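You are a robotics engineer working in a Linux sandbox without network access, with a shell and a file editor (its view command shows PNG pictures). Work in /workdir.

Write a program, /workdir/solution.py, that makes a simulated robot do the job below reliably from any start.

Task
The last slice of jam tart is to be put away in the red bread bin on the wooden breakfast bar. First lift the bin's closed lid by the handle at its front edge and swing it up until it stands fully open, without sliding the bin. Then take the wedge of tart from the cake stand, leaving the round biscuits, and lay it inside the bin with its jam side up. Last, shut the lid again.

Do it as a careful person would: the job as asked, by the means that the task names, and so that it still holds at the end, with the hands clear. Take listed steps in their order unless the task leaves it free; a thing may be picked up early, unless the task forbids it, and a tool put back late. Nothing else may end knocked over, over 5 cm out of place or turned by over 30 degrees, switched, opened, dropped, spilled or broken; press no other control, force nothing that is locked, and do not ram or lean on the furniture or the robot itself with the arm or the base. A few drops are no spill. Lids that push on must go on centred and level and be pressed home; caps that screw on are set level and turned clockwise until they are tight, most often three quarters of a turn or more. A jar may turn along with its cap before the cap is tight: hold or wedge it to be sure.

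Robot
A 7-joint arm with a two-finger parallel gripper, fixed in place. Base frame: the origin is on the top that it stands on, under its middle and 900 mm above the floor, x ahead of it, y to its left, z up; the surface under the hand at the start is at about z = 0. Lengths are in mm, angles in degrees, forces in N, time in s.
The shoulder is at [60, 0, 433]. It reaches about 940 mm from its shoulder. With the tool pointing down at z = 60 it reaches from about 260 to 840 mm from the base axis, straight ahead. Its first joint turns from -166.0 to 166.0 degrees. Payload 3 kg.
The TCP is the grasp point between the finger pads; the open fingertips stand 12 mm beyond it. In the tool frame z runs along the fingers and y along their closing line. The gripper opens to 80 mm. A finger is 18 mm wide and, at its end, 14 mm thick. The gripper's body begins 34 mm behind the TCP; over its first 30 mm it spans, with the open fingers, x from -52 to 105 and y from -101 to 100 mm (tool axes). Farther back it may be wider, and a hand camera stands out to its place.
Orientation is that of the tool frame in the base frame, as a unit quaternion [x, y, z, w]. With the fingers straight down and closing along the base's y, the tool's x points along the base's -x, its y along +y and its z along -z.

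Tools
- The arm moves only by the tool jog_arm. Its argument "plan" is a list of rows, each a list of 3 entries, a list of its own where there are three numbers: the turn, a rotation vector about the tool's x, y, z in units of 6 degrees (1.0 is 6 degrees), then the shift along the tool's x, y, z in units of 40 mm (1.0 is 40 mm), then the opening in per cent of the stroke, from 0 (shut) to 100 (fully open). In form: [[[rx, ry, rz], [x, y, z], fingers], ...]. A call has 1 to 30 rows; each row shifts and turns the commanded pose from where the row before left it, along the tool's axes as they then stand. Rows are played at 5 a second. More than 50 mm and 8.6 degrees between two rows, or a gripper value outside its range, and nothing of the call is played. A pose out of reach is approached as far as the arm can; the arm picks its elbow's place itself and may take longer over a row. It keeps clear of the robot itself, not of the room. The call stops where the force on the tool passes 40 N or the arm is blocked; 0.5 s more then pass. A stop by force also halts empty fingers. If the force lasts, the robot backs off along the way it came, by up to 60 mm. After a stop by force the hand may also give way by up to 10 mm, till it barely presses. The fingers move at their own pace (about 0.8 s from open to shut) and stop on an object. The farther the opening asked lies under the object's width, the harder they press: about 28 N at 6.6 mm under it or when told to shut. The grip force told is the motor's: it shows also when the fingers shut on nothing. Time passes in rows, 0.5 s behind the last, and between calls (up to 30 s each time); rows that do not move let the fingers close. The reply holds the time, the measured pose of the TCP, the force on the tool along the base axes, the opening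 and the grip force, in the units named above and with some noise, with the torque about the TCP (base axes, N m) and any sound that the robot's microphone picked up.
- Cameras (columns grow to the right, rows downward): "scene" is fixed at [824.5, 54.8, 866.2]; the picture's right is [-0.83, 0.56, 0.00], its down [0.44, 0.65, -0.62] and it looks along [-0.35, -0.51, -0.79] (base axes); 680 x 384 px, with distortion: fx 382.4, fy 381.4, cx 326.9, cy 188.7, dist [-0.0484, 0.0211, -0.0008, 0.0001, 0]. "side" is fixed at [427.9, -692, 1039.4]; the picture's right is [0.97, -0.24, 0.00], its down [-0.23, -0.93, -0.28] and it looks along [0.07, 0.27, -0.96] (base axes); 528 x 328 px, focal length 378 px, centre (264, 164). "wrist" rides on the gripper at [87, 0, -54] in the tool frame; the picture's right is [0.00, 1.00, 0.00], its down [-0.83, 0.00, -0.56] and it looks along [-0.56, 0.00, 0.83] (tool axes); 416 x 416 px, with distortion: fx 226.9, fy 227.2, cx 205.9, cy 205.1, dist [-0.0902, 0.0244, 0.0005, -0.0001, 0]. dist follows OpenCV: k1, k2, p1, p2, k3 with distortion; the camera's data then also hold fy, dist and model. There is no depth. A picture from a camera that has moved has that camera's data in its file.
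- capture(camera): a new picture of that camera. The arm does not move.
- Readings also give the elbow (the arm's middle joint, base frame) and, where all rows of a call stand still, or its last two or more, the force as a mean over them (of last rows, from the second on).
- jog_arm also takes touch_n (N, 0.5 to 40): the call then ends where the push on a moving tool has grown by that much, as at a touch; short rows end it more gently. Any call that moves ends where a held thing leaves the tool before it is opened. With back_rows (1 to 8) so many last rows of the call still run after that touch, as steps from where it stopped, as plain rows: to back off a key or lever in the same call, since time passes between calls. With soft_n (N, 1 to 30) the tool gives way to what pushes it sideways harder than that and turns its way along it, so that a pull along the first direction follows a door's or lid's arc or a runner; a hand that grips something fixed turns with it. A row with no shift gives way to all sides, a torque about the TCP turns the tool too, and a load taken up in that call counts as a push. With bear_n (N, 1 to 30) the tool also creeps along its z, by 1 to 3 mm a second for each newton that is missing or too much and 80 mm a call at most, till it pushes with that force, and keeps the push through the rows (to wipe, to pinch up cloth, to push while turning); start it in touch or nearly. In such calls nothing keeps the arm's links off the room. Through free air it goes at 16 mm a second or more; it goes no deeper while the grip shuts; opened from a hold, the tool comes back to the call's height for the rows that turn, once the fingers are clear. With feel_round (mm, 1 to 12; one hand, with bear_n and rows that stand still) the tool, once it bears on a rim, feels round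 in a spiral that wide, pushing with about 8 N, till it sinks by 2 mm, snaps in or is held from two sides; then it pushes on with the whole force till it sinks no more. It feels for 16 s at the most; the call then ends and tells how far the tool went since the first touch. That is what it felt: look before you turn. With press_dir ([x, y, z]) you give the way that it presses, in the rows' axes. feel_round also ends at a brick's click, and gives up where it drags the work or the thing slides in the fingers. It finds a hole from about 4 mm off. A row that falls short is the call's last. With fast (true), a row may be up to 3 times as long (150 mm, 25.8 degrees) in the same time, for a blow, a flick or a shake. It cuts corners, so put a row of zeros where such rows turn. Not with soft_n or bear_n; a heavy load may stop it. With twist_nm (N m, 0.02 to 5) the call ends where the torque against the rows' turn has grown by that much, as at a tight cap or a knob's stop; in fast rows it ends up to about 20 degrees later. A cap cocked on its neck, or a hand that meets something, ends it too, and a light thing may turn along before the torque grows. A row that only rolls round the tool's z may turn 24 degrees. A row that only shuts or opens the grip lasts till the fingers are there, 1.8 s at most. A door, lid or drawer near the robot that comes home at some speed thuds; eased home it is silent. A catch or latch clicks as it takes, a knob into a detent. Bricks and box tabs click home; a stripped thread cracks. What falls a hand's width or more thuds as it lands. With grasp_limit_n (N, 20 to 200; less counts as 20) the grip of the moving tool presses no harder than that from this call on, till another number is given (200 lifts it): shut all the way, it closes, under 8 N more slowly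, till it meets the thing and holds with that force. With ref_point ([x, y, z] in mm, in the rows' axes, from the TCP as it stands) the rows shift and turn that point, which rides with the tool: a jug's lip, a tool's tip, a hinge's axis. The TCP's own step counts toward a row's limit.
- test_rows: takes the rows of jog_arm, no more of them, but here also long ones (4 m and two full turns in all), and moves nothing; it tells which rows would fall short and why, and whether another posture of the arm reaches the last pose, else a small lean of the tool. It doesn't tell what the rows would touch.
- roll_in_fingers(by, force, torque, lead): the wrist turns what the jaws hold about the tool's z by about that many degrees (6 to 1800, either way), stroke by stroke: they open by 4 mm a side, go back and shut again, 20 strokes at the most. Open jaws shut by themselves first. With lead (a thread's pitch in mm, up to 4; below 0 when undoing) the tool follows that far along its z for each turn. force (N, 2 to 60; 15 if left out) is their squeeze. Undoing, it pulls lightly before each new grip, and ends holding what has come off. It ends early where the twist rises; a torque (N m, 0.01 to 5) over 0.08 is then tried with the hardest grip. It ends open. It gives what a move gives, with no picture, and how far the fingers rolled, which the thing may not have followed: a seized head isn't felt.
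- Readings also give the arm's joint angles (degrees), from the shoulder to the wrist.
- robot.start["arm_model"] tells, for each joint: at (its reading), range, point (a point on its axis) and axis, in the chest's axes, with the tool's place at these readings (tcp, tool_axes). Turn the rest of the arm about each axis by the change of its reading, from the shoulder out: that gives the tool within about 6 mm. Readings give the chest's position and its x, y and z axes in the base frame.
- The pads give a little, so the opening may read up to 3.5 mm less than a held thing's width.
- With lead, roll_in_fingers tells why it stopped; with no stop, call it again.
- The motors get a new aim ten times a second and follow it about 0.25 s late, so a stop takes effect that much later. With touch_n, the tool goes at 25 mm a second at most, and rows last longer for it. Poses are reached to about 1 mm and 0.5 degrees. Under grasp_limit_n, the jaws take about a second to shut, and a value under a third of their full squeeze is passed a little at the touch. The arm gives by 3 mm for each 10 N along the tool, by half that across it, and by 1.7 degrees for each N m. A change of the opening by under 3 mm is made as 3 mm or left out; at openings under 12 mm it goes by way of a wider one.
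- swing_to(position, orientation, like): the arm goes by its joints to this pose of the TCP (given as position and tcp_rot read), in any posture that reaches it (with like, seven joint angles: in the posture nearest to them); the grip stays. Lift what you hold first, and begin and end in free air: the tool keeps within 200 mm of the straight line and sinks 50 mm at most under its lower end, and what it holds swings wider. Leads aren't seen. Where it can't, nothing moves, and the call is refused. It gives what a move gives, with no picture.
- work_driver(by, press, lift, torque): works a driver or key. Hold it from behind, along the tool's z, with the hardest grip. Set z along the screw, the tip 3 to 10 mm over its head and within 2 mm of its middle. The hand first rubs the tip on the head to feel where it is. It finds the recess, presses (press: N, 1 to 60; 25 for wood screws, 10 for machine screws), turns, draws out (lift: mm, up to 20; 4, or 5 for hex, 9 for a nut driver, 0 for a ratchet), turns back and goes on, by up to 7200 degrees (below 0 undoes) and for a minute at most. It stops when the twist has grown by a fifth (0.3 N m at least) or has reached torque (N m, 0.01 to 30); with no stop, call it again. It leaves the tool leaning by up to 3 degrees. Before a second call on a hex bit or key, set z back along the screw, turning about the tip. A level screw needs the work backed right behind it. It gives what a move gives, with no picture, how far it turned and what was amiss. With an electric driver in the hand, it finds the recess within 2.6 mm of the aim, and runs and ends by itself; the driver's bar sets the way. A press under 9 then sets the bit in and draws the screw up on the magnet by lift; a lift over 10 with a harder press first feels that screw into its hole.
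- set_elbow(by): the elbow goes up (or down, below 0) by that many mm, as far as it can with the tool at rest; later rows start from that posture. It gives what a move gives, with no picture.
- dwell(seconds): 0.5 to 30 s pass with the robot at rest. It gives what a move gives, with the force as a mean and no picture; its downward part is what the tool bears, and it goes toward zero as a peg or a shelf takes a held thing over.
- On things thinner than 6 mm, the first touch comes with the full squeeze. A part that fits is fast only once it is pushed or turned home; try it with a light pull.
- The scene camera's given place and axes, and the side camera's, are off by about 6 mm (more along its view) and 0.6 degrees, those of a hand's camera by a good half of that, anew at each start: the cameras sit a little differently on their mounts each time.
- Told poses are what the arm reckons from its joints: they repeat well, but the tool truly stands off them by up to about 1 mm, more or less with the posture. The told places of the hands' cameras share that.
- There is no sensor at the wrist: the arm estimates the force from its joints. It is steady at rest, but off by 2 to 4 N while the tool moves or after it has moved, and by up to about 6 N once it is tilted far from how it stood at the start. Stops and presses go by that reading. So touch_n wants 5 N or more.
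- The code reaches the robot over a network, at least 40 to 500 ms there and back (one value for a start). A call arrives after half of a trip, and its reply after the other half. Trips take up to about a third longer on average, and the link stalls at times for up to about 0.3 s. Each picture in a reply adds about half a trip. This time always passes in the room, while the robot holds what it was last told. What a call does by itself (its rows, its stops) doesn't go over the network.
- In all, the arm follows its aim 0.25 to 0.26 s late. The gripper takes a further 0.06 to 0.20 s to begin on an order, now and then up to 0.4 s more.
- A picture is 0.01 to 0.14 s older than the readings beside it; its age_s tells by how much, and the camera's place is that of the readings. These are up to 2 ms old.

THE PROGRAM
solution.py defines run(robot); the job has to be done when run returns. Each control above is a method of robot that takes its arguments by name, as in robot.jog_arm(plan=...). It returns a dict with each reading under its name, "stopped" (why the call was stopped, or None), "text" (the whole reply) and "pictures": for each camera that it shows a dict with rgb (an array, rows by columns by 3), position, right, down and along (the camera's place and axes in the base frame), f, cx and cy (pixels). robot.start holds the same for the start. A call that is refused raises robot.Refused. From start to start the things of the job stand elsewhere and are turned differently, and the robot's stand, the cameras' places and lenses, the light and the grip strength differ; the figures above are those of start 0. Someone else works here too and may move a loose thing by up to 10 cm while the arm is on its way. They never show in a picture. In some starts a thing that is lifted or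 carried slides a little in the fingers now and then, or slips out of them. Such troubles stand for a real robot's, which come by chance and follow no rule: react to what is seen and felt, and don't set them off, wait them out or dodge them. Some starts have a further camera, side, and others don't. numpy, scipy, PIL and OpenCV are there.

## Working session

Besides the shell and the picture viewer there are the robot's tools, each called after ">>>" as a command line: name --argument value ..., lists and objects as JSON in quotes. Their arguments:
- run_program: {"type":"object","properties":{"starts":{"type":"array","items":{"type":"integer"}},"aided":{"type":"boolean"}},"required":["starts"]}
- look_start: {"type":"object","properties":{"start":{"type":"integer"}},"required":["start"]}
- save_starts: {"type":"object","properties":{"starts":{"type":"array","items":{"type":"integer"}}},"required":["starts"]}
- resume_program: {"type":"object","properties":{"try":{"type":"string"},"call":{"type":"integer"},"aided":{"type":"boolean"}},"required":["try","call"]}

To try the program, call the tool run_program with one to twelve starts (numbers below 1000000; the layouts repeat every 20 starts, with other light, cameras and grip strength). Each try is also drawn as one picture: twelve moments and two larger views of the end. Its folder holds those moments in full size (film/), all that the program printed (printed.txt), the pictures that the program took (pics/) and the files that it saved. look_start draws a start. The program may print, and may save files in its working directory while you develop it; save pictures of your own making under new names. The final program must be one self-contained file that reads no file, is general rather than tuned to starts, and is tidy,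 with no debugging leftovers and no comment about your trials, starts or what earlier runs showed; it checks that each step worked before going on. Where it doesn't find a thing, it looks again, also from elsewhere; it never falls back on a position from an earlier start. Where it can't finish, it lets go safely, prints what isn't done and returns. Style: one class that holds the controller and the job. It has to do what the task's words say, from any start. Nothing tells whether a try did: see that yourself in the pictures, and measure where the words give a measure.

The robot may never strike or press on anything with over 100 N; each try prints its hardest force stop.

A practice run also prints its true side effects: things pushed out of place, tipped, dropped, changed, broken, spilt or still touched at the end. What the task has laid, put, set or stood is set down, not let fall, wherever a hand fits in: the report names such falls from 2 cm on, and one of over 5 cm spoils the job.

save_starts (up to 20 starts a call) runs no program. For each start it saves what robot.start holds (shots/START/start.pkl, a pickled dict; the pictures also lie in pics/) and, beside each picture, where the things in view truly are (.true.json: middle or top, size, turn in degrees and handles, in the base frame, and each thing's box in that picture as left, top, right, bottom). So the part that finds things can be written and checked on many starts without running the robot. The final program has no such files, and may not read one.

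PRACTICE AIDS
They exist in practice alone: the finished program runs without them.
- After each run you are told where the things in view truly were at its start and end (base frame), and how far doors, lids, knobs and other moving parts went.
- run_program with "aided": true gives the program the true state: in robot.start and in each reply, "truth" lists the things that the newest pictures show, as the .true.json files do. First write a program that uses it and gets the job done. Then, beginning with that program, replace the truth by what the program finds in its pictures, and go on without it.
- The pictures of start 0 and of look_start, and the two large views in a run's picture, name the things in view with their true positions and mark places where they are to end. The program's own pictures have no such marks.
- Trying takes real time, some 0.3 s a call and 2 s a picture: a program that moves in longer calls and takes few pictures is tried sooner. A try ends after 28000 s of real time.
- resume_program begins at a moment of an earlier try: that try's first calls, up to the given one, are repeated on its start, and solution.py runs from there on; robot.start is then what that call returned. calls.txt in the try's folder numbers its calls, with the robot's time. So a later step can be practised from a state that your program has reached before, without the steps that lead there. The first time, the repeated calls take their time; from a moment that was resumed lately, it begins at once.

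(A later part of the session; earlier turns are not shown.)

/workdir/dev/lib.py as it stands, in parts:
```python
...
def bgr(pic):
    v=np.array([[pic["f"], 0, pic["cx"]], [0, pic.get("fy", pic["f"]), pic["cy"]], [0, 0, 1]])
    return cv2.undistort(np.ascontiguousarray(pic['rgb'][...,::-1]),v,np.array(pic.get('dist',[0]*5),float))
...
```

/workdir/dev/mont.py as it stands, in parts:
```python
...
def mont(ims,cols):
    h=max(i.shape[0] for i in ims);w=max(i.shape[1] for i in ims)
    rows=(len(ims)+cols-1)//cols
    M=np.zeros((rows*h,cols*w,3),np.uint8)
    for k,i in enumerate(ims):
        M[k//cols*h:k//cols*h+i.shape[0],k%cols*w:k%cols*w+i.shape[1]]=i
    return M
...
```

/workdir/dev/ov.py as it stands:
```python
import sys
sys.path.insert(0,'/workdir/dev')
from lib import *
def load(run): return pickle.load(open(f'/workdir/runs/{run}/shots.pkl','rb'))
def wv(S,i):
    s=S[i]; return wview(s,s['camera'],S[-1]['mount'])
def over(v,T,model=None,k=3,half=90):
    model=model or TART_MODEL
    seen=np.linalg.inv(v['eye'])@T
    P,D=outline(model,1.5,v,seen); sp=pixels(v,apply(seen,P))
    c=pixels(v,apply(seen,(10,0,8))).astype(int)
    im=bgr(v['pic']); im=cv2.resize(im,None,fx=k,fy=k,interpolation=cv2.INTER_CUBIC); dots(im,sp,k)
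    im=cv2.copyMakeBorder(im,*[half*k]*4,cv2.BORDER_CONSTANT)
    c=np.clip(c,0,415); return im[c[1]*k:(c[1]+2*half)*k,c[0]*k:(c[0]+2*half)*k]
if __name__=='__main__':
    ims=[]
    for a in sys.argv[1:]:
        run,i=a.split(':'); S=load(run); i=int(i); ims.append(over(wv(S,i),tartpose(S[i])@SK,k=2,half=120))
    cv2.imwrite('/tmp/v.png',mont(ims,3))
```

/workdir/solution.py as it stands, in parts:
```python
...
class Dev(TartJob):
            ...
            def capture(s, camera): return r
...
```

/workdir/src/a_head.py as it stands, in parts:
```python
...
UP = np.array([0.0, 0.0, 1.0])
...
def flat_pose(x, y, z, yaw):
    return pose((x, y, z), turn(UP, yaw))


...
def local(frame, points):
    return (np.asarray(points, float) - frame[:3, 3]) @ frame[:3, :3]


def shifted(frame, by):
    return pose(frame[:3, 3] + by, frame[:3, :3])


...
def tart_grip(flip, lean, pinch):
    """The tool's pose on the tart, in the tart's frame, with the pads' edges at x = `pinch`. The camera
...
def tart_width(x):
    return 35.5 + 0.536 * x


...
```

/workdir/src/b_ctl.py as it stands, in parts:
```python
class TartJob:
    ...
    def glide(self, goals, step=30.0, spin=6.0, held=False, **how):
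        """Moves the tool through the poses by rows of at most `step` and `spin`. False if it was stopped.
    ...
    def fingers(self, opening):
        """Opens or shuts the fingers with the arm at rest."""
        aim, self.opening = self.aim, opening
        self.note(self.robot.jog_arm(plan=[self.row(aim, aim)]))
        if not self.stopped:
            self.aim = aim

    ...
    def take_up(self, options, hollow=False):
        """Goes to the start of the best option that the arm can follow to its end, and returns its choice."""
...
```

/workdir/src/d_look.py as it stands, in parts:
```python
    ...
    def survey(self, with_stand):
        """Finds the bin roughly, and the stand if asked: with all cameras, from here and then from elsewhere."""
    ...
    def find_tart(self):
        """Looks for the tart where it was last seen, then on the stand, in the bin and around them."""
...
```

```bash
cd /workdir && for d in 009_start0 010_start0 011_start0; do echo "=== $d"; awk '/^def run\(robot\)/{p=1} p' runs/$d/solution.py | tail -n 22 | cut -c1-200; done; sed -n '1,200p' runs/009_start0/calls.txt | tail -n 75 | head -24 | tr '\n' ';'; echo; tail -n 16 runs/010_start0/printed.txt | tail -n 4;  cut -c1-200 runs/007_start0/printed.txt;  cut -c1-160 runs/006_start0/printed.txt
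```

```text
=== 009_start0
def run(robot):
    f,g,d,c=tools(robot)
    print(g(48.2),d())
    for o in (45,41.8,38.6,35.4):
        print(o,g(o,dz=0.5 if o in(45,38.6) else -0.5),'|',c(9),'|',d(),d())
    print(g(52))
    for o in (46,45,44,43,42):
        print(o,g(o),d(),'|',g(o+4))
    g(52); robot.capture(camera='wrist')
=== 010_start0
def run(robot):
    f,g,d,c=tools(robot)
    s=[1]
    def step(o,n=5,**k):
        s[0]*=-1
        print('  ',o,g(o,dz=0.5*s[0],**k),'|',c(n),'|',d())
    for lim in (20,200):
      for first in (46,45,44,43):
        print('limit',lim,g(52,grasp_limit_n=lim)); robot.dwell(seconds=3)
        step(first,7)
        step(first-3.2)
        if first>=45: step(first-6.4)
    g(52); robot.capture(camera='wrist')
=== 011_start0
def run(robot):
    def f(l): return f"{l['finger_gap']}/{l['finger_force']}{'!'+l['stopped'][15:17] if l['stopped'] else ''}"
    def g(*o): return f(robot.jog_arm(plan=[[[0,0,0],[0,0,0.5*(-1)**i/40],x/0.8] for i,x in enumerate(o)]))
    def d(t=0.5): return f(robot.dwell(seconds=t))
    for k in range(12):
        e=(0,0.8,1.6,2.4)[k%4]
        g(51.4+e,51.4+e); d(2)
        print(e,g(48.2+e,45+e,41.8+e,38.6+e),d(),d(),d())
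    g(52,52); robot.capture(camera='wrist')
5 7.8 s capture;6 11.2 s jog_arm;7 11.4 s capture;8 14.8 s jog_arm;9 15.0 s capture;10 17.9 s jog_arm;11 18.1 s capture;12 19.6 s jog_arm;13 20.7 s dwell;14 22.1 s jog_arm;15 22.3 s capture;16 22.6 s capture;17 22.9 s capture;18 23.1 s capture;19 23.4 s capture;20 23.9 s capture;21 24.1 s capture;22 24.4 s capture;23 24.7 s capture;24 25.9 s dwell;25 27.1 s dwell;26 28.2 s jog_arm;27 28.4 s capture;28 28.7 s capture;
   40.8 35.3/11.1! | 40.6 40.6 41.0 40.6 40.9 | 41.0/1.3
limit 200 51.8/0.1
   43 42.8/0.2 | 42.8 42.8 42.8 42.8 42.8 42.8 42.8 | 42.8/0.0
   39.8 39.2/2.8! | 39.4 39.4 39.4 39.4 39.4 | 39.2/2.0
46.5 46.1/0.2 46.4/0.4 46.1/0.5 46.1/0.7 | 50.0/0.1
46 46.4/1.1 46.4/0.7 46.4/0.3 46.4/0.9 | 49.3/0.0
45.5 45.7/1.2 45.7/0.8 45.4/0.0 45.7/0.8 | 49.7/0.0
45 45.0/0.9! 44.6/1.4 44.6/0.6 44.6/0.9 | 49.0/0.0
44.5 43.6/1.5! 43.6/1.2 43.6/1.8 43.6/1.7 | 47.5/0.1
44 43.9/1.5! 43.9/1.5 43.9/1.0 43.9/1.4 | 47.9/0.0
43.5 43.6/1.6! 43.6/1.3 43.2/1.2 43.6/1.9 | 47.5/0.1
43 42.8/2.0! 42.5/2.2 42.5/1.7 42.5/2.8 | 46.4/0.0
42.5 37.1/12.4! 42.8/1.3 42.8/0.8 42.8/0.9 | 46.1/0.1
42 42.1/2.3 42.1/1.7 42.1/1.2 42.1/1.7 | 46.1/0.2
41.5 42.1/3.2 41.8/2.5 41.8/1.6 41.8/2.5 | 45.0/1.2
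41 36.0/13.0! 41.4/1.5 41.4/1.5 41.4/1.4 | 44.6/0.0
40.5 35.6/13.1! 41.0/2.1 41.0/1.6 41.0/1.6 | 44.3/0.6
40 34.9/13.2! 40.7/1.7 40.3/2.2 40.3/1.6 | 43.6/0.2
(39.5,)  t 19.40 gap 40.0 f 6.2 
Traceback (most recent call last):
  File "solution.py", line 7, in run
    g(39.5,dz=-0.1); c(10)
                     ~^^^^
  File "solution.py", line 6, in c
    print('    ',' '.join(f"{l['clock']:.2f}:{l['finger_gap']}/{l['finger_force']}" for l in L))
                 ~~~~~~~~^^^^^^^^^^^^^^^^^^^^^^^^^^^^^^^^^^^^^^^^^^^^^^^^^^^^^^^^^^^^^^^^^^^^^^
  File "solution.py", line 6, in <genexpr>
    print('    ',' '.join(f"{l['clock']:.2f}:{l['finger_gap']}/{l['finger_force']}" for l in L))
                             ~^^^^^^^^^
KeyError: 'clock'
```

```bash
cd /workdir && grep -n "def tools" -A8 runs/010_start0/solution.py | cut -c1-220; python3 - <<'EOF'
import sys
sys.path.insert(0,'/workdir/dev')
from ov import *
S=load('020_start3'); print(S[12]['truth']['jam tart slice'], S[16]['truth']['jam tart slice'])
ims=[]
for r,i in (('020_start3',11),('020_start3',12),('020_start3',16),('020_start7',15),('020_start7',16),('020_start11',22)):
    S=load(r); ims.append(bgr(S[i]['pic']))
cv2.imwrite('/tmp/v.png',mont(ims,3))
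EOF
grep -n "" runs/020_start3/calls.txt | sed -n '36,46p' | tr '\n' ';'
```

```text
9:def tools(robot):
10-    def f(l): return f"{l['finger_gap']}/{l['finger_force']}{'!' if l['stopped'] else ''}"
11-    def g(*o,dz=0.0,**k): return f(robot.jog_arm(plan=[[[0,0,0],[0,0,dz/40],x/0.8] for x in o],**k))
12-    def d(): return f(robot.dwell(seconds=0.5))
13-    def c(n): return ' '.join(f"{(px(robot.capture(camera='wrist')['pictures']['wrist']['rgb'])-K0)/K1:.1f}" for i in range(n))
14-    return f,g,d,c
15-K0,K1=45.08,2.66
16-def run(robot):
17-    f,g,d,c=tools(robot)
{'name': 'jam tart slice', 'centre': [705.0, 292.0, 128.0], 'size': [108.0, 57.0, 17.0], 'yaw': -34.0, 'tilt': 0, 'foot_top_z': [119.0, 136.0]} {'name': 'jam tart slice', 'centre': [386.0, 633.0, 39.0], 'size': [108.0, 57.0, 17.0], 'yaw': -123.0, 'tilt': 0, 'foot_top_z': [30.0, 47.0]}
36:36 54.7 s jog_arm;37:37 54.9 s capture;38:38 57.7 s jog_arm;39:39 59.0 s jog_arm;40:40 59.2 s capture;41:41 60.3 s jog_arm;42:42 61.5 s dwell;43:43 62.7 s dwell;44:44 63.9 s dwell;45:45 65.0 s dwell;46:46 66.2 s dwell;
```

View /tmp/v.png

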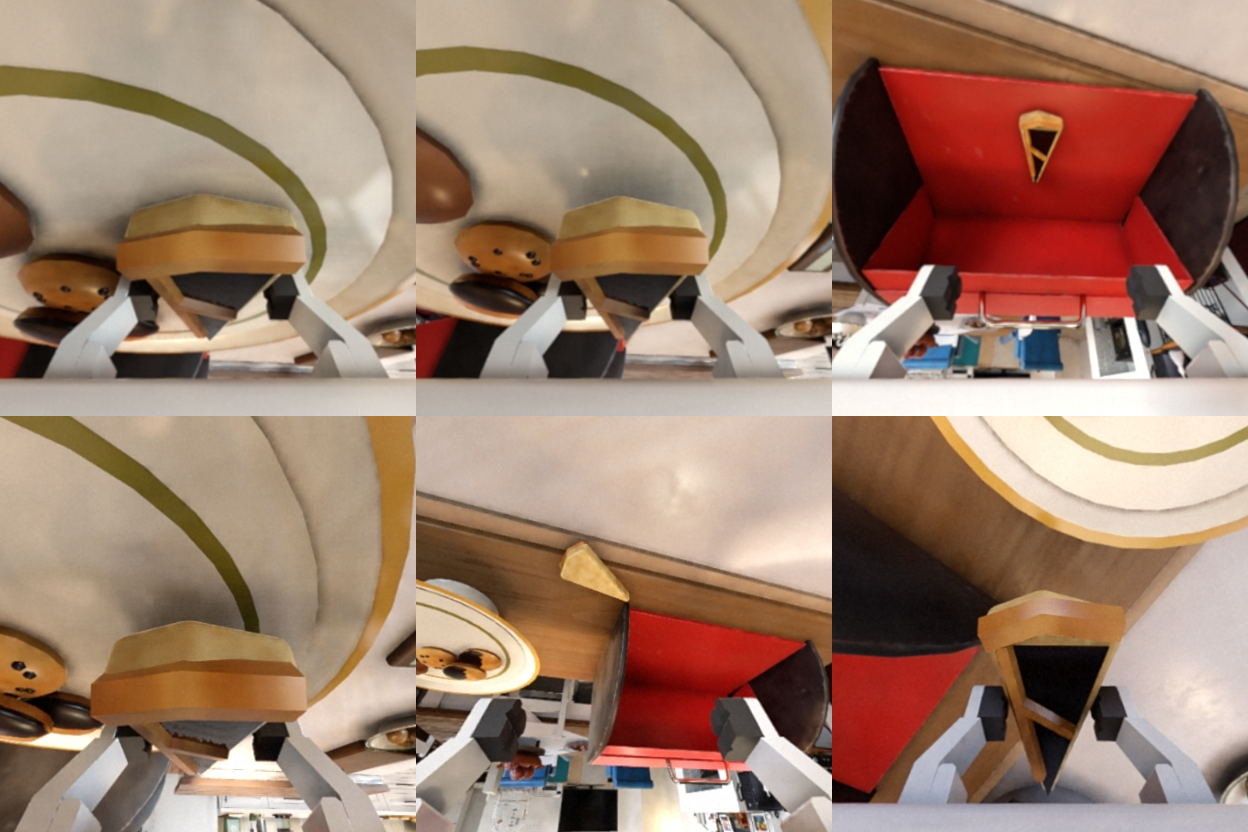

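```bash
cd /workdir && cp solution.py dev/sol_020.py && cat > src/x_base.py <<'EOF'


np.set_printoptions(precision=1, suppress=True, linewidth=200)
SK = flat_pose(0, 1.55, 0, -1.9)
class Ex(TartJob):
    truth = {}
    def note(self, reply):
        super().note(reply); self.clock = reply.get('clock', 0); self.reply = reply
        for t in reply.get('truth', []): self.truth[t['name']] = t
    def say(self, *a):
        with open('log.txt', 'a') as f: print(*a, file=f)
    def tart_true(self):
        t = self.truth['jam tart slice']; return flat_pose(*t['centre'][:2], t['foot_top_z'][0], t['yaw']) @ SK
    def refresh(self):
        for t in self.robot.capture(camera='wrist').get('truth', []): self.truth[t['name']] = t
    def arrive(self, lean=0, pinch=13, flip=1):
        self.survey(with_stand=True); self.find_tart(); self.refresh()
        g = tart_grip(flip, lean, pinch); T = self.tart_true()
        self.take_up([(1, 0, [shifted(T @ g, 90 * UP), T @ g])])
        self.seat(lean, pinch, flip, (50, 25, 0))
    def seat(self, lean=0, pinch=13, flip=1, heights=(0,)):
        g = tart_grip(flip, lean, pinch); self.opening = tart_width(pinch) + 7
        for h in heights:
            self.refresh(); T = self.tart_true(); T[2, 3] = 100
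            self.glide([shifted(T @ g, h * UP)], step=12)
        self.W = tart_width(pinch + local(T, self.tool[:3, 3])[0] - g[0, 3])
    def f(self): return f"{self.gap}/{self.squeeze}{'!' if self.stopped else ''}"
EOF
cat > src/x1.py <<'EOF'
def run(robot):
    j = Ex(robot); j.arrive()
    r = robot.test_rows(plan=[[[0,0,0],[0,0,0],60]]); j.say(sorted(r), r['text'][:200])
    r = robot.capture(camera='wrist'); j.say(sorted(r), sorted(r['pictures']['wrist']))
    r = robot.jog_arm(plan=[[[0,0,0],[0,0,0],j.opening/0.8]]); j.say(r['text'])
    j.say('W', j.W)
    j.fingers(j.W - 3); out = [f'{j.clock}:' + j.f()]
    for i in range(40):
        j.note(robot.jog_arm(plan=[[[0,0,0],[0,0,0.005*(-1)**i],j.opening/0.8]])); out.append(j.f())
    j.say(*out, j.clock)
    j.fingers(j.W + 7); j.glide([shifted(j.tool, 40 * UP)])
EOF
cat build.sh; cat > buildx.sh <<'EOF'
#!/bin/sh
cd /workdir && cat src/a_head.py src/a2_see.py src/b_ctl.py src/c_plan.py src/d_look.py src/e_job.py src/x_base.py src/$1.py > solution.py
EOF
chmod +x buildx.sh; ./buildx.sh x1
```

```text
#!/bin/sh
cd /workdir; cat src/a_head.py src/a2_see.py src/b_ctl.py src/c_plan.py src/d_look.py src/e_job.py src/${1:-y_run}.py > solution.py; python3 -c "import ast;ast.parse(open('solution.py').read())"; wc -l solution.py
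```

>>> run_program --starts '[6,26]' --aided true

```text
start 6: the program ran to its end; ended at 56 s after 64 calls; force stops 0; side effects: none; picture: runs/021_start6/film.png
truly, at the start (base frame, mm): bread bin lid middle [275.0, -216.0, 136.0], turned to -0.0 degrees (shut 0.0, open 78.0); jam tart slice middle [288.0, -676.0, 109.0], turned -73.0 degrees; bread bin middle [342.0, -210.0, 113.0], turned -85.0 degrees
truly, at the end (base frame, mm): bread bin lid middle [275.0, -216.0, 136.0], turned to -0.0 degrees (shut 0.0, open 78.0); jam tart slice middle [289.0, -676.0, 109.0], turned -73.0 degrees; bread bin middle [342.0, -210.0, 113.0], turned -85.0 degrees; chocolate chip biscuit middle [352.0, -649.0, 106.0], turned -99.0 degrees; cake stand middle [331.0, -655.0, 63.0], turned -85.0 degrees; dipped biscuit middle [334.0, -593.0, 106.0], turned -105.0 degrees; cocoa biscuit middle [389.0, -700.0, 106.0], turned -105.0 degrees; dipped biscuit middle [369.0, -598.0, 113.0], turned -91.0 degrees; hard cheese piece middle [23.0, -806.0, 25.0], turned -73.0 degrees; hard cheese piece middle [-4.0, -851.0, 25.0], turned -73.0 degrees; olive wood board middle [13.0, -872.0, 7.0], turned -85.0 degrees; calculator middle [-59.0, -602.0, 7.0], turned -77.0 degrees; glass dome middle [403.0, -1101.0, 91.0], turned -85.0 degrees
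truly, parts that move: bread bin lid turns from 0 (shut) to 78 (open) degrees: -0 at the start, -0 to -0 on the way, -0 at the end; calculator divide key slides from 0 (shut) to 3 (open) mm: -0 at the start, -0 to -0 on the way, -0 at the end; calculator key 9 slides from 0 (shut) to 3 (open) mm: -0 at the start, -0 to -0 on the way, -0 at the end; calculator key 8 slides from 0 (shut) to 3 (open) mm: -0 at the start, -0 to -0 on the way, -0 at the end; calculator times key slides from 0 (shut) to 3 (open) mm: -0 at the start, -0 to -0 on the way, -0 at the end; calculator key 6 slides from 0 (shut) to 3 (open) mm: -0 at the start, -0 to -0 on the way, -0 at the end

start 26: the program ran to its end; ended at 50 s after 61 calls; force stops 0; side effects: none; picture: runs/021_start26/film.png
truly, at the start (base frame, mm): bread bin lid middle [275.0, -216.0, 136.0], turned to -0.0 degrees (shut 0.0, open 78.0); jam tart slice middle [288.0, -676.0, 109.0], turned -73.0 degrees; bread bin middle [342.0, -210.0, 113.0], turned -85.0 degrees; dipped biscuit middle [334.0, -593.0, 106.0], turned -105.0 degrees; dipped biscuit middle [360.0, -612.0, 117.0], turned -105.0 degrees; chocolate chip biscuit middle [351.0, -651.0, 106.0], turned -105.0 degrees
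truly, at the end (base frame, mm): bread bin lid middle [275.0, -216.0, 136.0], turned to -0.0 degrees (shut 0.0, open 78.0); jam tart slice middle [288.0, -677.0, 109.0], turned -74.0 degrees; bread bin middle [342.0, -210.0, 113.0], turned -85.0 degrees; chocolate chip biscuit middle [352.0, -651.0, 106.0], turned -105.0 degrees; cake stand middle [331.0, -655.0, 63.0], turned -85.0 degrees; dipped biscuit middle [361.0, -611.0, 117.0], turned -104.0 degrees; dipped biscuit middle [334.0, -593.0, 106.0], turned -105.0 degrees; cocoa biscuit middle [389.0, -700.0, 106.0], turned -105.0 degrees; hard cheese piece middle [23.0, -806.0, 25.0], turned -73.0 degrees; hard cheese piece middle [30.0, -892.0, 25.0], turned -75.0 degrees; hard cheese piece middle [-4.0, -851.0, 25.0], turned -73.0 degrees; olive wood board middle [13.0, -872.0, 7.0], turned -85.0 degrees; calculator middle [-59.0, -602.0, 7.0], turned -77.0 degrees; hard cheese piece middle [3.0, -937.0, 25.0], turned -107.0 degrees; glass dome middle [403.0, -1101.0, 91.0], turned -85.0 degrees
truly, parts that move: bread bin lid turns from 0 (shut) to 78 (open) degrees: -0 at the start, -0 to -0 on the way, -0 at the end
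```

```bash
cd /workdir && cat runs/021_start6/log.txt; tail -n 2 runs/021_start26/log.txt; grep -c . runs/021_start6/calls.txt
```

```text
['every row is in reach', 'pictures', 'stopped', 'text', 'truth'] every row is in reach
['pictures', 'stopped', 'taken', 'text', 'truth'] ['age_s', 'along', 'cx', 'cy', 'dist', 'down', 'f', 'fy', 'model', 'position', 'rgb', 'right']
clock: 19.1
position: [290.7, -678.9, 113.0]
tcp_rot: [0.609, 0.793, 0.0, -0.001]
ft_force: [-0.5, -1.3, 0.1]
mean force: [-0.47, -1.17, 0.21]
moment: [0.18, -0.19, 0.18]
finger_gap: 49.1
finger_force: 0.1
joint angles: [-48.2, 61.0, -30.0, 79.9, 35.5, 48.7, -14.1]
elbow: [237.1, -258.9, 523.9]
joints allow a turn about the tool's z of: [140.0, -230.0]
chest position: [-0.1, -0.0, 433.0]
chest axes: [[1.0, 0.0, 0.0], [0.0, 1.0, 0.0], [0.0, 0.0, 1.0]]
W 42.10195618883261
20.1:39.8/1.5 39.6/1.9 39.6/1.2 39.6/1.0 39.6/1.3 39.6/0.9 39.6/1.6 39.6/1.6 39.6/1.7 39.6/1.3 39.6/2.0 39.6/1.8 39.6/1.5 39.6/1.3 39.6/1.3 39.6/1.8 39.6/1.6 39.6/1.6 39.6/1.1 39.6/1.5 39.6/1.6 39.6/1.3 39.6/1.5 39.6/1.7 39.6/0.6 39.6/1.8 39.6/1.4 39.6/1.0 39.6/1.8 39.6/2.0 39.6/1.6 39.6/1.9 39.6/1.4 39.6/1.7 39.6/1.1 39.6/1.6 39.6/1.8 39.6/1.4 39.6/1.8 39.6/1.5 39.6/1.5 53.9
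W 42.770594684391384
15.0:39.1/1.5! 39.1/1.2 39.1/1.9 39.1/1.9 39.1/1.6 39.1/1.6 39.1/1.6 39.1/2.1 39.1/1.8 39.1/2.0 39.1/2.0 39.1/2.5 39.1/1.7 39.1/1.5 39.1/2.2 39.1/1.3 39.1/1.6 39.1/2.1 39.1/1.2 39.1/1.7 39.1/1.4 39.1/1.7 39.1/2.0 39.1/1.7 39.1/1.7 39.1/1.9 39.1/2.3 39.1/1.7 39.1/1.4 39.1/1.4 39.1/1.6 39.1/1.6 39.1/2.0 39.1/2.0 39.1/1.6 39.1/2.2 39.1/1.8 39.1/2.0 39.1/1.5 39.1/1.8 39.1/2.0 47.5
64
```

```bash
cd /workdir; ls; ls src dev runs | head -120; wc -l src/*.py
```

```text
build.sh
buildx.sh
dev
pics
runs
shots
solution.py
src
start0
dev:
a.png
cam.py
crop.py
ed.py
ev.py
ev2.py
ev3.py
ev4.py
ev5.py
ev6.py
exp12.py
exp_bal.py
gaphead.py
head.py
kin.py
lib.py
m_scene0.png
m_scene1.png
m_side0.png
m_side1.png
m_wrist.png
mont.py
mounts.pkl
ortho.py
ov.py
pad.py
plantest.py
plantest2.py
shape.py
show.py
sol_020.py
summ.py
t1.py
t2.py
t3.py
t4.py
t5.py
t6.py
t7.py
t8.py
t9.py
tart_g.pkl
tart_g0.5.pkl
tart_g1.0.pkl
top.py
v.py

runs:
002_start0
003_start0
004_start0
005_start0
006_start0
007_start0
008_start0
009_start0
010_start0
011_start0
012_start11
012_start111
012_start31
012_start51
012_start71
012_start91
013_start71
014_start11
014_start3
015_start11
016_start12
016_start16
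016_start18
016_start2
016_start6
016_start8
017_start11
017_start111
017_start51
017_start71
018_start12
018_start8
019_start0
019_start1
019_start10
019_start2
019_start3
019_start4
019_start5
019_start7
019_start9
020_start11
020_start18
020_start2
020_start3
020_start6
020_start7
021_start26
021_start6

src:
a2_see.py
a_head.py
b_ctl.py
c_plan.py
d_look.py
e_job.py
x1.py
x_base.py
y_run.py
z_dev.py
  335 src/a2_see.py
  261 src/a_head.py
  123 src/b_ctl.py
  163 src/c_plan.py
  161 src/d_look.py
  190 src/e_job.py
   11 src/x1.py
   27 src/x_base.py
    4 src/y_run.py
   87 src/z_dev.py
 1362 total
```

```bash
cd /workdir; cat src/a_head.py src/b_ctl.py
```

```text
"""Put the slice of jam tart away in the bread bin: open the lid, lay the tart in, shut the lid.

Lengths are in mm, forces in N; angles are in degrees except for joint vectors (radians).
"""
import itertools

import cv2
import numpy as np
from scipy import ndimage
from scipy.spatial import ConvexHull
from scipy.spatial.transform import Rotation

UP = np.array([0.0, 0.0, 1.0])

# The bin. Its own frame: origin under the middle of the hinge at z = 0, x out through the front,
# y along the hinge, z up. The lid's angle is 0 when shut.
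BAR_Z = 20.0
HINGE_Z = 30.0
BIN_RADIUS = 175.5
BIN_BACK = -87.0
BIN_HALF = 190.0
BIN_INNER_HALF = 179.0
LID_RADIUS = 169.2
HANDLE_RADIUS = 205.5
HANDLE_ANGLE = 12.0
HANDLE_HALF = 55.0
LETTERS_ANGLE = 33.5
LID_OPEN = 78.0

# The cake stand and the tart. The tart's own frame: origin in the middle of its length on its
# underside, x from the tip to the crust, z up.
STAND_RADIUS = 150.0
GOLD_RING = 142.5
GREEN_RING = 96.0
STAND_Z = 100.0
TART_OUTLINE = np.array([[-54.0, 0, 0], [50, 28.5, 0], [54, 0, 0], [50, -28.5, 0]])
TART_TOP = 15.8
BALANCE = 13.0              # the slice hangs level when it is pinched at this x
SQUASH = 2.8                # how far under its width the fingers shut on it
# Ways to grip it: (cost, flip, lean), see tart_grip.
TART_GRIPS = [(0, 1, 0), (0.3, 1, 12), (0.3, -1, 0), (0.8, -1, -12), (1.5, -1, 12), (1.5, 1, -12),
              (8, -1, 32), (8, 1, -32)]

# The gripper, in the tool frame; a finger's y counts from its pad's face.
PAD_HALF = 9.0
TIP_LENGTH = 12.0
HANDLE_OPENING = 24.0
PAD_EDGES = np.array([[(8.3, 3.5, 12), (8.3, 8.3, 12)], [(8.3, 9.3, 11), (8.3, 9.3, -2.4)],
                      [(6.8, 7.9, -3.4), (-6.8, 7.9, -3.4)], [(-8.3, 6.9, -3.4), (-8.3, 3, -3.4)]])
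FINGER_PARTS = [np.array(list(itertools.product((-9, 9), (-0.5, 14), (-4, 12)))),
                np.array([(x, y, z) for x in (-10, 10) for y, z in ((7, -3), (17, -3), (9, -36), (34, -36), (34, -24))])]
PALM_EDGE = (18.0, 0, -34)
# Shifts of the hand's camera on its mount that are tried, in its own axes.
MOUNT_SHIFTS = np.array(list(itertools.product(range(-14, 15), range(-14, 15), range(-18, 19, 3))), float)
FAINT_EDGE = 0.02

# The arm as balls: (joints that carry it, joint point that it hangs from, offset at zero angles, radius).
ARM_BALLS = [(3, 3, (0, 55, 0), 60), (4, 3, (0, -55, 0), 60), (4, 3, (-82, 0, 70), 60),
             (5, 4, (0, 0, -240), 58), (5, 4, (0, 40, -170), 52), (5, 4, (0, 80, -90), 40),
             (5, 4, (0, 80, 0), 52), (5, 4, (0, 20, 0), 52), (6, 4, (-44, 0, 0), 50),
             (6, 4, (-88, 0, -30), 47), (6, 4, (-88, 0, 0), 48), (6, 4, (-88, 0, 30), 47),
             (6, 4, (-88, 0, 55), 46), (6, 4, (-88, 0, 80), 46)]
# The hand as balls in the tool frame: x, y, z, radius.
HAND_BALLS = np.array(
    [(x, y, -42, 8) for x in (-13, 13) for y in np.linspace(-93, 93, 9)]
    + [(x, y, z, 8) for x in (-24, 24) for y in (-94, -47, 0, 47, 94) for z in (-66, -92)]
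    + [(x, y, -135, 12) for x in (-26, 26) for y in (-88, 88)]
    + [(-40, 0, -57, 17), (-40, 0, -80, 17), (94, 0, -63, 22), (60, 0, -88, 10)], float)
CLUTTER_Z = 310.0           # things on the counter stay under this height
BAR_CLUTTER_Z = 200.0       # those on the bar, past the stand, under this one
LAMP_Z = 870.0              # lamps hang over this one
# The robot's own stand: the plate as a box, the camera pole as a place and a radius.
ROBOT_PLATE = np.array([[-205.0, -135, 0], [155, 220, 100]])
ROBOT_POLE = (np.array([-168.0, 165]), 30.0)


# ---------------------------------------------------------------- poses

def turn(axis, degrees):
    return Rotation.from_rotvec(np.radians(degrees) * np.asarray(axis, float)).as_matrix()


def pose(position, axes=np.eye(3)):
    matrix = np.eye(4)
    matrix[:3, :3], matrix[:3, 3] = axes, position
    return matrix


def flat_pose(x, y, z, yaw):
    return pose((x, y, z), turn(UP, yaw))


def yaw_of(frame):
    return np.degrees(np.arctan2(frame[1, 0], frame[0, 0]))


def wrap(degrees):
    return (degrees + 180.0) % 360.0 - 180.0


def apply(frame, points):
    return np.asarray(points, float) @ frame[:3, :3].T + frame[:3, 3]


def local(frame, points):
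    return (np.asarray(points, float) - frame[:3, 3]) @ frame[:3, :3]


def shifted(frame, by):
    return pose(frame[:3, 3] + by, frame[:3, :3])


def backed(frame, by):
    return shifted(frame, -by * frame[:3, 2])


def between(a, b, count):
    """`count` poses in even steps from a (left out) to b."""
    spin = Rotation.from_matrix(a[:3, :3].T @ b[:3, :3]).as_rotvec()
    shares = np.arange(1, count + 1)[:, None] / count
    steps = np.tile(np.eye(4), (count, 1, 1))
    steps[:, :3, :3] = a[:3, :3] @ Rotation.from_rotvec(shares * spin).as_matrix()
    steps[:, :3, 3] = a[:3, 3] + shares * (b[:3, 3] - a[:3, 3])
    return list(steps)


def apart(a, b):
    """Distance and angle between two poses."""
    cosine = (np.trace(a[:3, :3].T @ b[:3, :3]) - 1) / 2
    return np.linalg.norm(a[:3, 3] - b[:3, 3]), np.degrees(np.arccos(np.clip(cosine, -1, 1)))


def handle_point(lid, along=0.0):
    angle = np.radians(HANDLE_ANGLE + lid)
    return np.array([HANDLE_RADIUS * np.cos(angle), along, HINGE_Z + HANDLE_RADIUS * np.sin(angle)])


def handle_grip(hold, lid):
    """The tool's pose on the handle, in the bin's frame. A hold is: the side that the camera is on,
    the tool's slope with the lid shut and open, its slant along the bar and its place on the bar."""
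    side, slope_shut, slope_open, slant, along = hold
    slope = slope_shut + (slope_open - slope_shut) * lid / LID_OPEN
    level = np.array([[0, 0, -1], [side, 0, 0], [0, -side, 0]], float)
    axes = turn((0, -1, 0), slope) @ level @ turn((0, 1, 0), slant)
    return backed(pose(handle_point(lid, along), axes), 2.0)


def tart_grip(flip, lean, pinch):
    """The tool's pose on the tart, in the tart's frame, with the pads' edges at x = `pinch`. The camera
    is at the tip's end unless `flip` is -1; a positive lean points the fingers toward the crust."""
    axes = turn((0, -1, 0), lean) @ np.diag([-flip, flip, -1.0])
    cos, sin = np.cos(np.radians(lean)), np.sin(np.radians(lean))
    height = 1.5 + TIP_LENGTH * cos + PAD_HALF * abs(sin)
    contact = 7.0 + abs(lean) / 8
    return pose((pinch - PAD_HALF / cos - (height - contact) * sin / cos, 0, height), axes)


def tart_width(x):
    return 35.5 + 0.536 * x


# ---------------------------------------------------------------- the arm's kinematics, for many postures at once

def arm_chain(model, chest):
    """The joints' points and axes and the tool's pose at zero angles, and the joints' ranges."""
    axes = np.array(model["axis"], float)
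    given = dict(points=np.array(model["point"]) + chest, axes=axes / np.linalg.norm(axes, axis=1)[:, None],
                 tool=pose(np.array(model["tcp"]) + chest, np.array(model["tool_axes"]).T))
    tool, points, axes, _ = forward(given, -np.radians([model["at"]]))
    return dict(points=points[0], axes=axes[0], tool=tool[0], limits=np.radians(model["range"]).T)


def forward(chain, q):
    """Tool poses, joint points, joint axes and link motions for the postures q."""
    link = np.tile(np.eye(4), (len(q), 1, 1))
    links, points, axes = [link], [], []
    for point, axis, angle in zip(chain["points"], chain["axes"], q.T):
        points.append(link[:, :3, :3] @ point + link[:, :3, 3])
        axes.append(link[:, :3, :3] @ axis)
        twist = np.zeros((4, 4))
        twist[:3, :3] = np.cross(np.eye(3), axis)
        twist[:3, 3] = np.cross(point, axis)
        angle = angle[:, None, None]
        link = link @ (np.eye(4) + np.sin(angle) * twist + (1 - np.cos(angle)) * (twist @ twist))
        links.append(link)
    return link @ chain["tool"], np.stack(points, 1), np.stack(axes, 1), links


def inverse(chain, q, goals, rounds):
    """Damped least-norm steps from q to the goals. Returns the postures and how far they miss."""
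    lever = 300.0
    for left in range(rounds, -1, -1):
        tool, points, axes, _ = forward(chain, q)
        spin = Rotation.from_matrix(goals[:, :3, :3] @ tool[:, :3, :3].transpose(0, 2, 1)).as_rotvec()
        error = np.hstack([(goals[:, :3, 3] - tool[:, :3, 3]) / lever, spin])
        if not left:
            return q, lever * np.linalg.norm(error, axis=1)
        columns = np.concatenate([np.cross(axes, tool[:, None, :3, 3] - points) / lever, axes], axis=2)
        normal = columns.transpose(0, 2, 1) @ columns + 0.002 * np.eye(6)
        step = (columns @ np.linalg.solve(normal, error[:, :, None]))[:, :, 0]
        step /= np.maximum(1.0, np.abs(step).max(axis=1, keepdims=True) / 0.5)
        q = np.clip(q + step, *chain["limits"])


def arm_balls(chain, links):
    centres = [links[carried][:, :3, :3] @ (chain["points"][joint] + offset) + links[carried][:, :3, 3]
               for carried, joint, offset, _ in ARM_BALLS]
    return np.stack(centres, 1), np.array([ball[3] for ball in ARM_BALLS], float)


def carried(frames, points):
    """Points that ride with each of the frames."""
    return np.einsum("...ij,mj->...mi", frames[..., :3, :3], points) + frames[..., None, :3, 3]


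# ---------------------------------------------------------------- distances to the things around

def outside(*excess):
    """Signed distance to a solid, from the amounts by which a point lies beyond each of its bounds."""
    excess = np.stack(np.broadcast_arrays(*excess))
    return np.linalg.norm(np.maximum(excess, 0), axis=0) + np.minimum(excess.max(axis=0), 0)


def rod_distance(points, a, b):
    along = b - a
    share = np.clip(((points - a) * along).sum(-1) / (along * along).sum(-1), 0, 1)
    return np.linalg.norm(points - a - share[..., None] * along, axis=-1)


def bin_distance(points, hollow):
    """Distance to the bin, in its frame: as a solid, or as walls with the lid and handle up."""
    x, y, height = points[..., 0], np.abs(points[..., 1]), points[..., 2] - HINGE_Z
    rim = np.hypot(np.maximum(x, 0), np.maximum(height, 0)) - BIN_RADIUS
    solid = outside(rim, BIN_BACK - x, y - BIN_HALF)
    if not hollow:
        return solid
    roof = outside(x - 38, y - BIN_HALF, BIN_BACK - x, 160 - height, height - BIN_RADIUS)
    handle = outside(np.abs(x) - 5, y - HANDLE_HALF - 5, 160 - height, height - HANDLE_RADIUS - 5)
    walls = np.maximum(solid, np.minimum(BIN_INNER_HALF - y, x - BIN_BACK - 10))
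    return np.minimum(walls, np.minimum(roof, handle))


def stand_distance(points, stand, top):
    return outside(np.linalg.norm(points[..., :2] - stand[:2], axis=-1) - STAND_RADIUS, points[..., 2] - top)


def robot_distance(points, chain):
    """Distance to the robot's plate, pole and column."""
    low, high = ROBOT_PLATE
    shoulder = chain["points"][0]
    plate = outside(*np.moveaxis(np.maximum(low - points, points - high), -1, 0))
    pole = np.linalg.norm(points[..., :2] - ROBOT_POLE[0], axis=-1) - ROBOT_POLE[1]
    girth = np.interp(points[..., 2], (100, 240, 340, 400), (100, 70, 75, 125))
    column = rod_distance(points, shoulder * (1, 1, 0), shoulder - 60 * UP) - girth
    return np.minimum(plate, np.minimum(pole, column))


def shortfall(room, wanted):
    """A cost that is 0 with the wanted room and grows steeply as the room runs out."""
    lack = np.clip(1 - room / wanted, 0, None)
    return 10 * lack ** 2 + 1000 * (room < 0.1 * wanted)


class TartJob:
    """The robot's controller and the job."""

    def __init__(self, robot):
        self.robot = robot
        self.chain = arm_chain(robot.start["arm_model"], np.array(robot.start["chest position"]))
        self.note(robot.start)
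        self.opening = 80.0
        self.cameras = list(robot.start["pictures"])
        self.camera = np.linalg.inv(self.tool) @ view_of(robot.start["pictures"]["wrist"])["eye"]
        self.mount = np.eye(4)      # from the hand camera's given pose to its true one
        self.pad_views, self.pad_scores = [], 0.0
        self.bin, self.bin_views, self.lid = None, [], 0.0
        self.stand = None
        self.tart = None
        self.crust_level = None     # the colour that parts the tart's pastry from its jam
        self.ground = BAR_Z

    # ------------------------------------------------------------ moving

    def note(self, reply):
        """Takes in the readings of a reply."""
        self.tool = pose(reply["position"], Rotation.from_quat(reply["tcp_rot"]).as_matrix())
        self.aim = self.tool
        self.q = np.radians(reply["joint angles"])
        self.gap, self.squeeze = reply["finger_gap"], reply["finger_force"]
        self.force = np.array(reply.get("mean force", reply["ft_force"]), float)
        self.stopped = reply.get("stopped")

    def row(self, a, b):
        move = np.linalg.inv(a) @ b
        spin = Rotation.from_matrix(move[:3, :3]).as_rotvec(degrees=True)
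        return [(spin / 6).tolist(), (move[:3, 3] / 40).tolist(), float(np.clip(self.opening / 0.8, 0, 100))]

    def glide(self, goals, step=30.0, spin=6.0, held=False, **how):
        """Moves the tool through the poses by rows of at most `step` and `spin`. False if it was stopped.
        While the hand is `held` by something, the rows go on from the last aim, not from the reading."""
        poses = [self.aim if held else self.tool]
        for goal in goals:
            distance, angle = apart(poses[-1], goal)
            poses += between(poses[-1], goal, int(np.ceil(max(distance / step, angle / spin, 1e-6))))
        if "touch_n" in how and not held:
            poses += poses[-1:] * 2     # such a call returns at once, so let the arm catch up in it
        for first in range(1, len(poses), 30):
            part = [self.aim if held else self.tool] + poses[first:first + 30]
            self.note(self.robot.jog_arm(plan=[self.row(a, b) for a, b in zip(part, part[1:])], **how))
            if self.stopped:
                return False
            self.aim = part[-1]
        distance, angle = apart(self.tool, poses[-1])
        return distance < 12 and angle < 4

    def remaining(self, goals):
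        """The goals that still lie ahead after a stop on the way through them."""
        nearest = int(np.argmin([apart(self.tool, goal)[0] for goal in goals]))
        if nearest + 1 < len(goals):
            nearest += apart(self.tool, goals[nearest + 1])[0] <= apart(goals[nearest], goals[nearest + 1])[0]
        return goals[nearest:]

    def feel(self, goals, step, touch, held=False):
        """Moves gently through the poses. A touch is tried again; False if the tool then gets no farther."""
        for attempt in range(6):
            before = self.tool
            if self.glide(goals, step=step, held=held, touch_n=touch):
                return True
            if apart(self.tool, goals[-1])[0] < 0.7:
                return True
            if attempt and apart(self.tool, before)[0] < 2.5:
                break
            goals = self.remaining(goals)
        return False

    def fingers(self, opening):
        """Opens or shuts the fingers with the arm at rest."""
        aim, self.opening = self.aim, opening
        self.note(self.robot.jog_arm(plan=[self.row(aim, aim)]))
        if not self.stopped:
            self.aim = aim

    def wait(self, seconds):
        aim = self.aim
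        self.note(self.robot.dwell(seconds=seconds))
        self.aim = aim

    def swing(self, goal):
        """Goes by the joints to a posture. False if there is no clear way or the arm didn't get there."""
        marks = self.transit(goal, hollow=self.lid > LID_OPEN - 5)
        if marks is None:
            return False
        for a, b in zip(marks, marks[1:]):
            for q in np.linspace(a, b, 1 + int(np.ceil(np.abs(b - a).max() / np.radians(50))))[1:]:
                tool = forward(self.chain, q[None])[0][0]
                try:
                    self.note(self.robot.swing_to(position=tool[:3, 3].tolist(), like=np.degrees(q).tolist(),
                                                  orientation=Rotation.from_matrix(tool[:3, :3]).as_quat().tolist()))
                except self.robot.Refused:
                    return False
                if self.stopped:
                    return False
        return True

    def in_reach(self, goals):
        """Asks the robot whether it can take the tool through these poses from where it is."""
        poses = [self.tool] + list(goals)
        reply = self.robot.test_rows(plan=[self.row(a, b) for a, b in zip(poses, poses[1:])])
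        return "every row is in reach" in reply["text"]

    def take_up(self, options, hollow=False):
        """Goes to the start of the best option that the arm can follow to its end, and returns its choice."""
        tried = []
        for choice, postures in self.rank(options, hollow):
            if any(np.abs(postures[0] - q).max() < 0.3 for q in tried):
                continue
            tried.append(postures[0])
            path = forward(self.chain, postures)[0]
            if self.swing(postures[0]) and (len(path) == 1 or self.in_reach(path[1:])):
                return choice
            if len(tried) == 6:
                break
        return None
```

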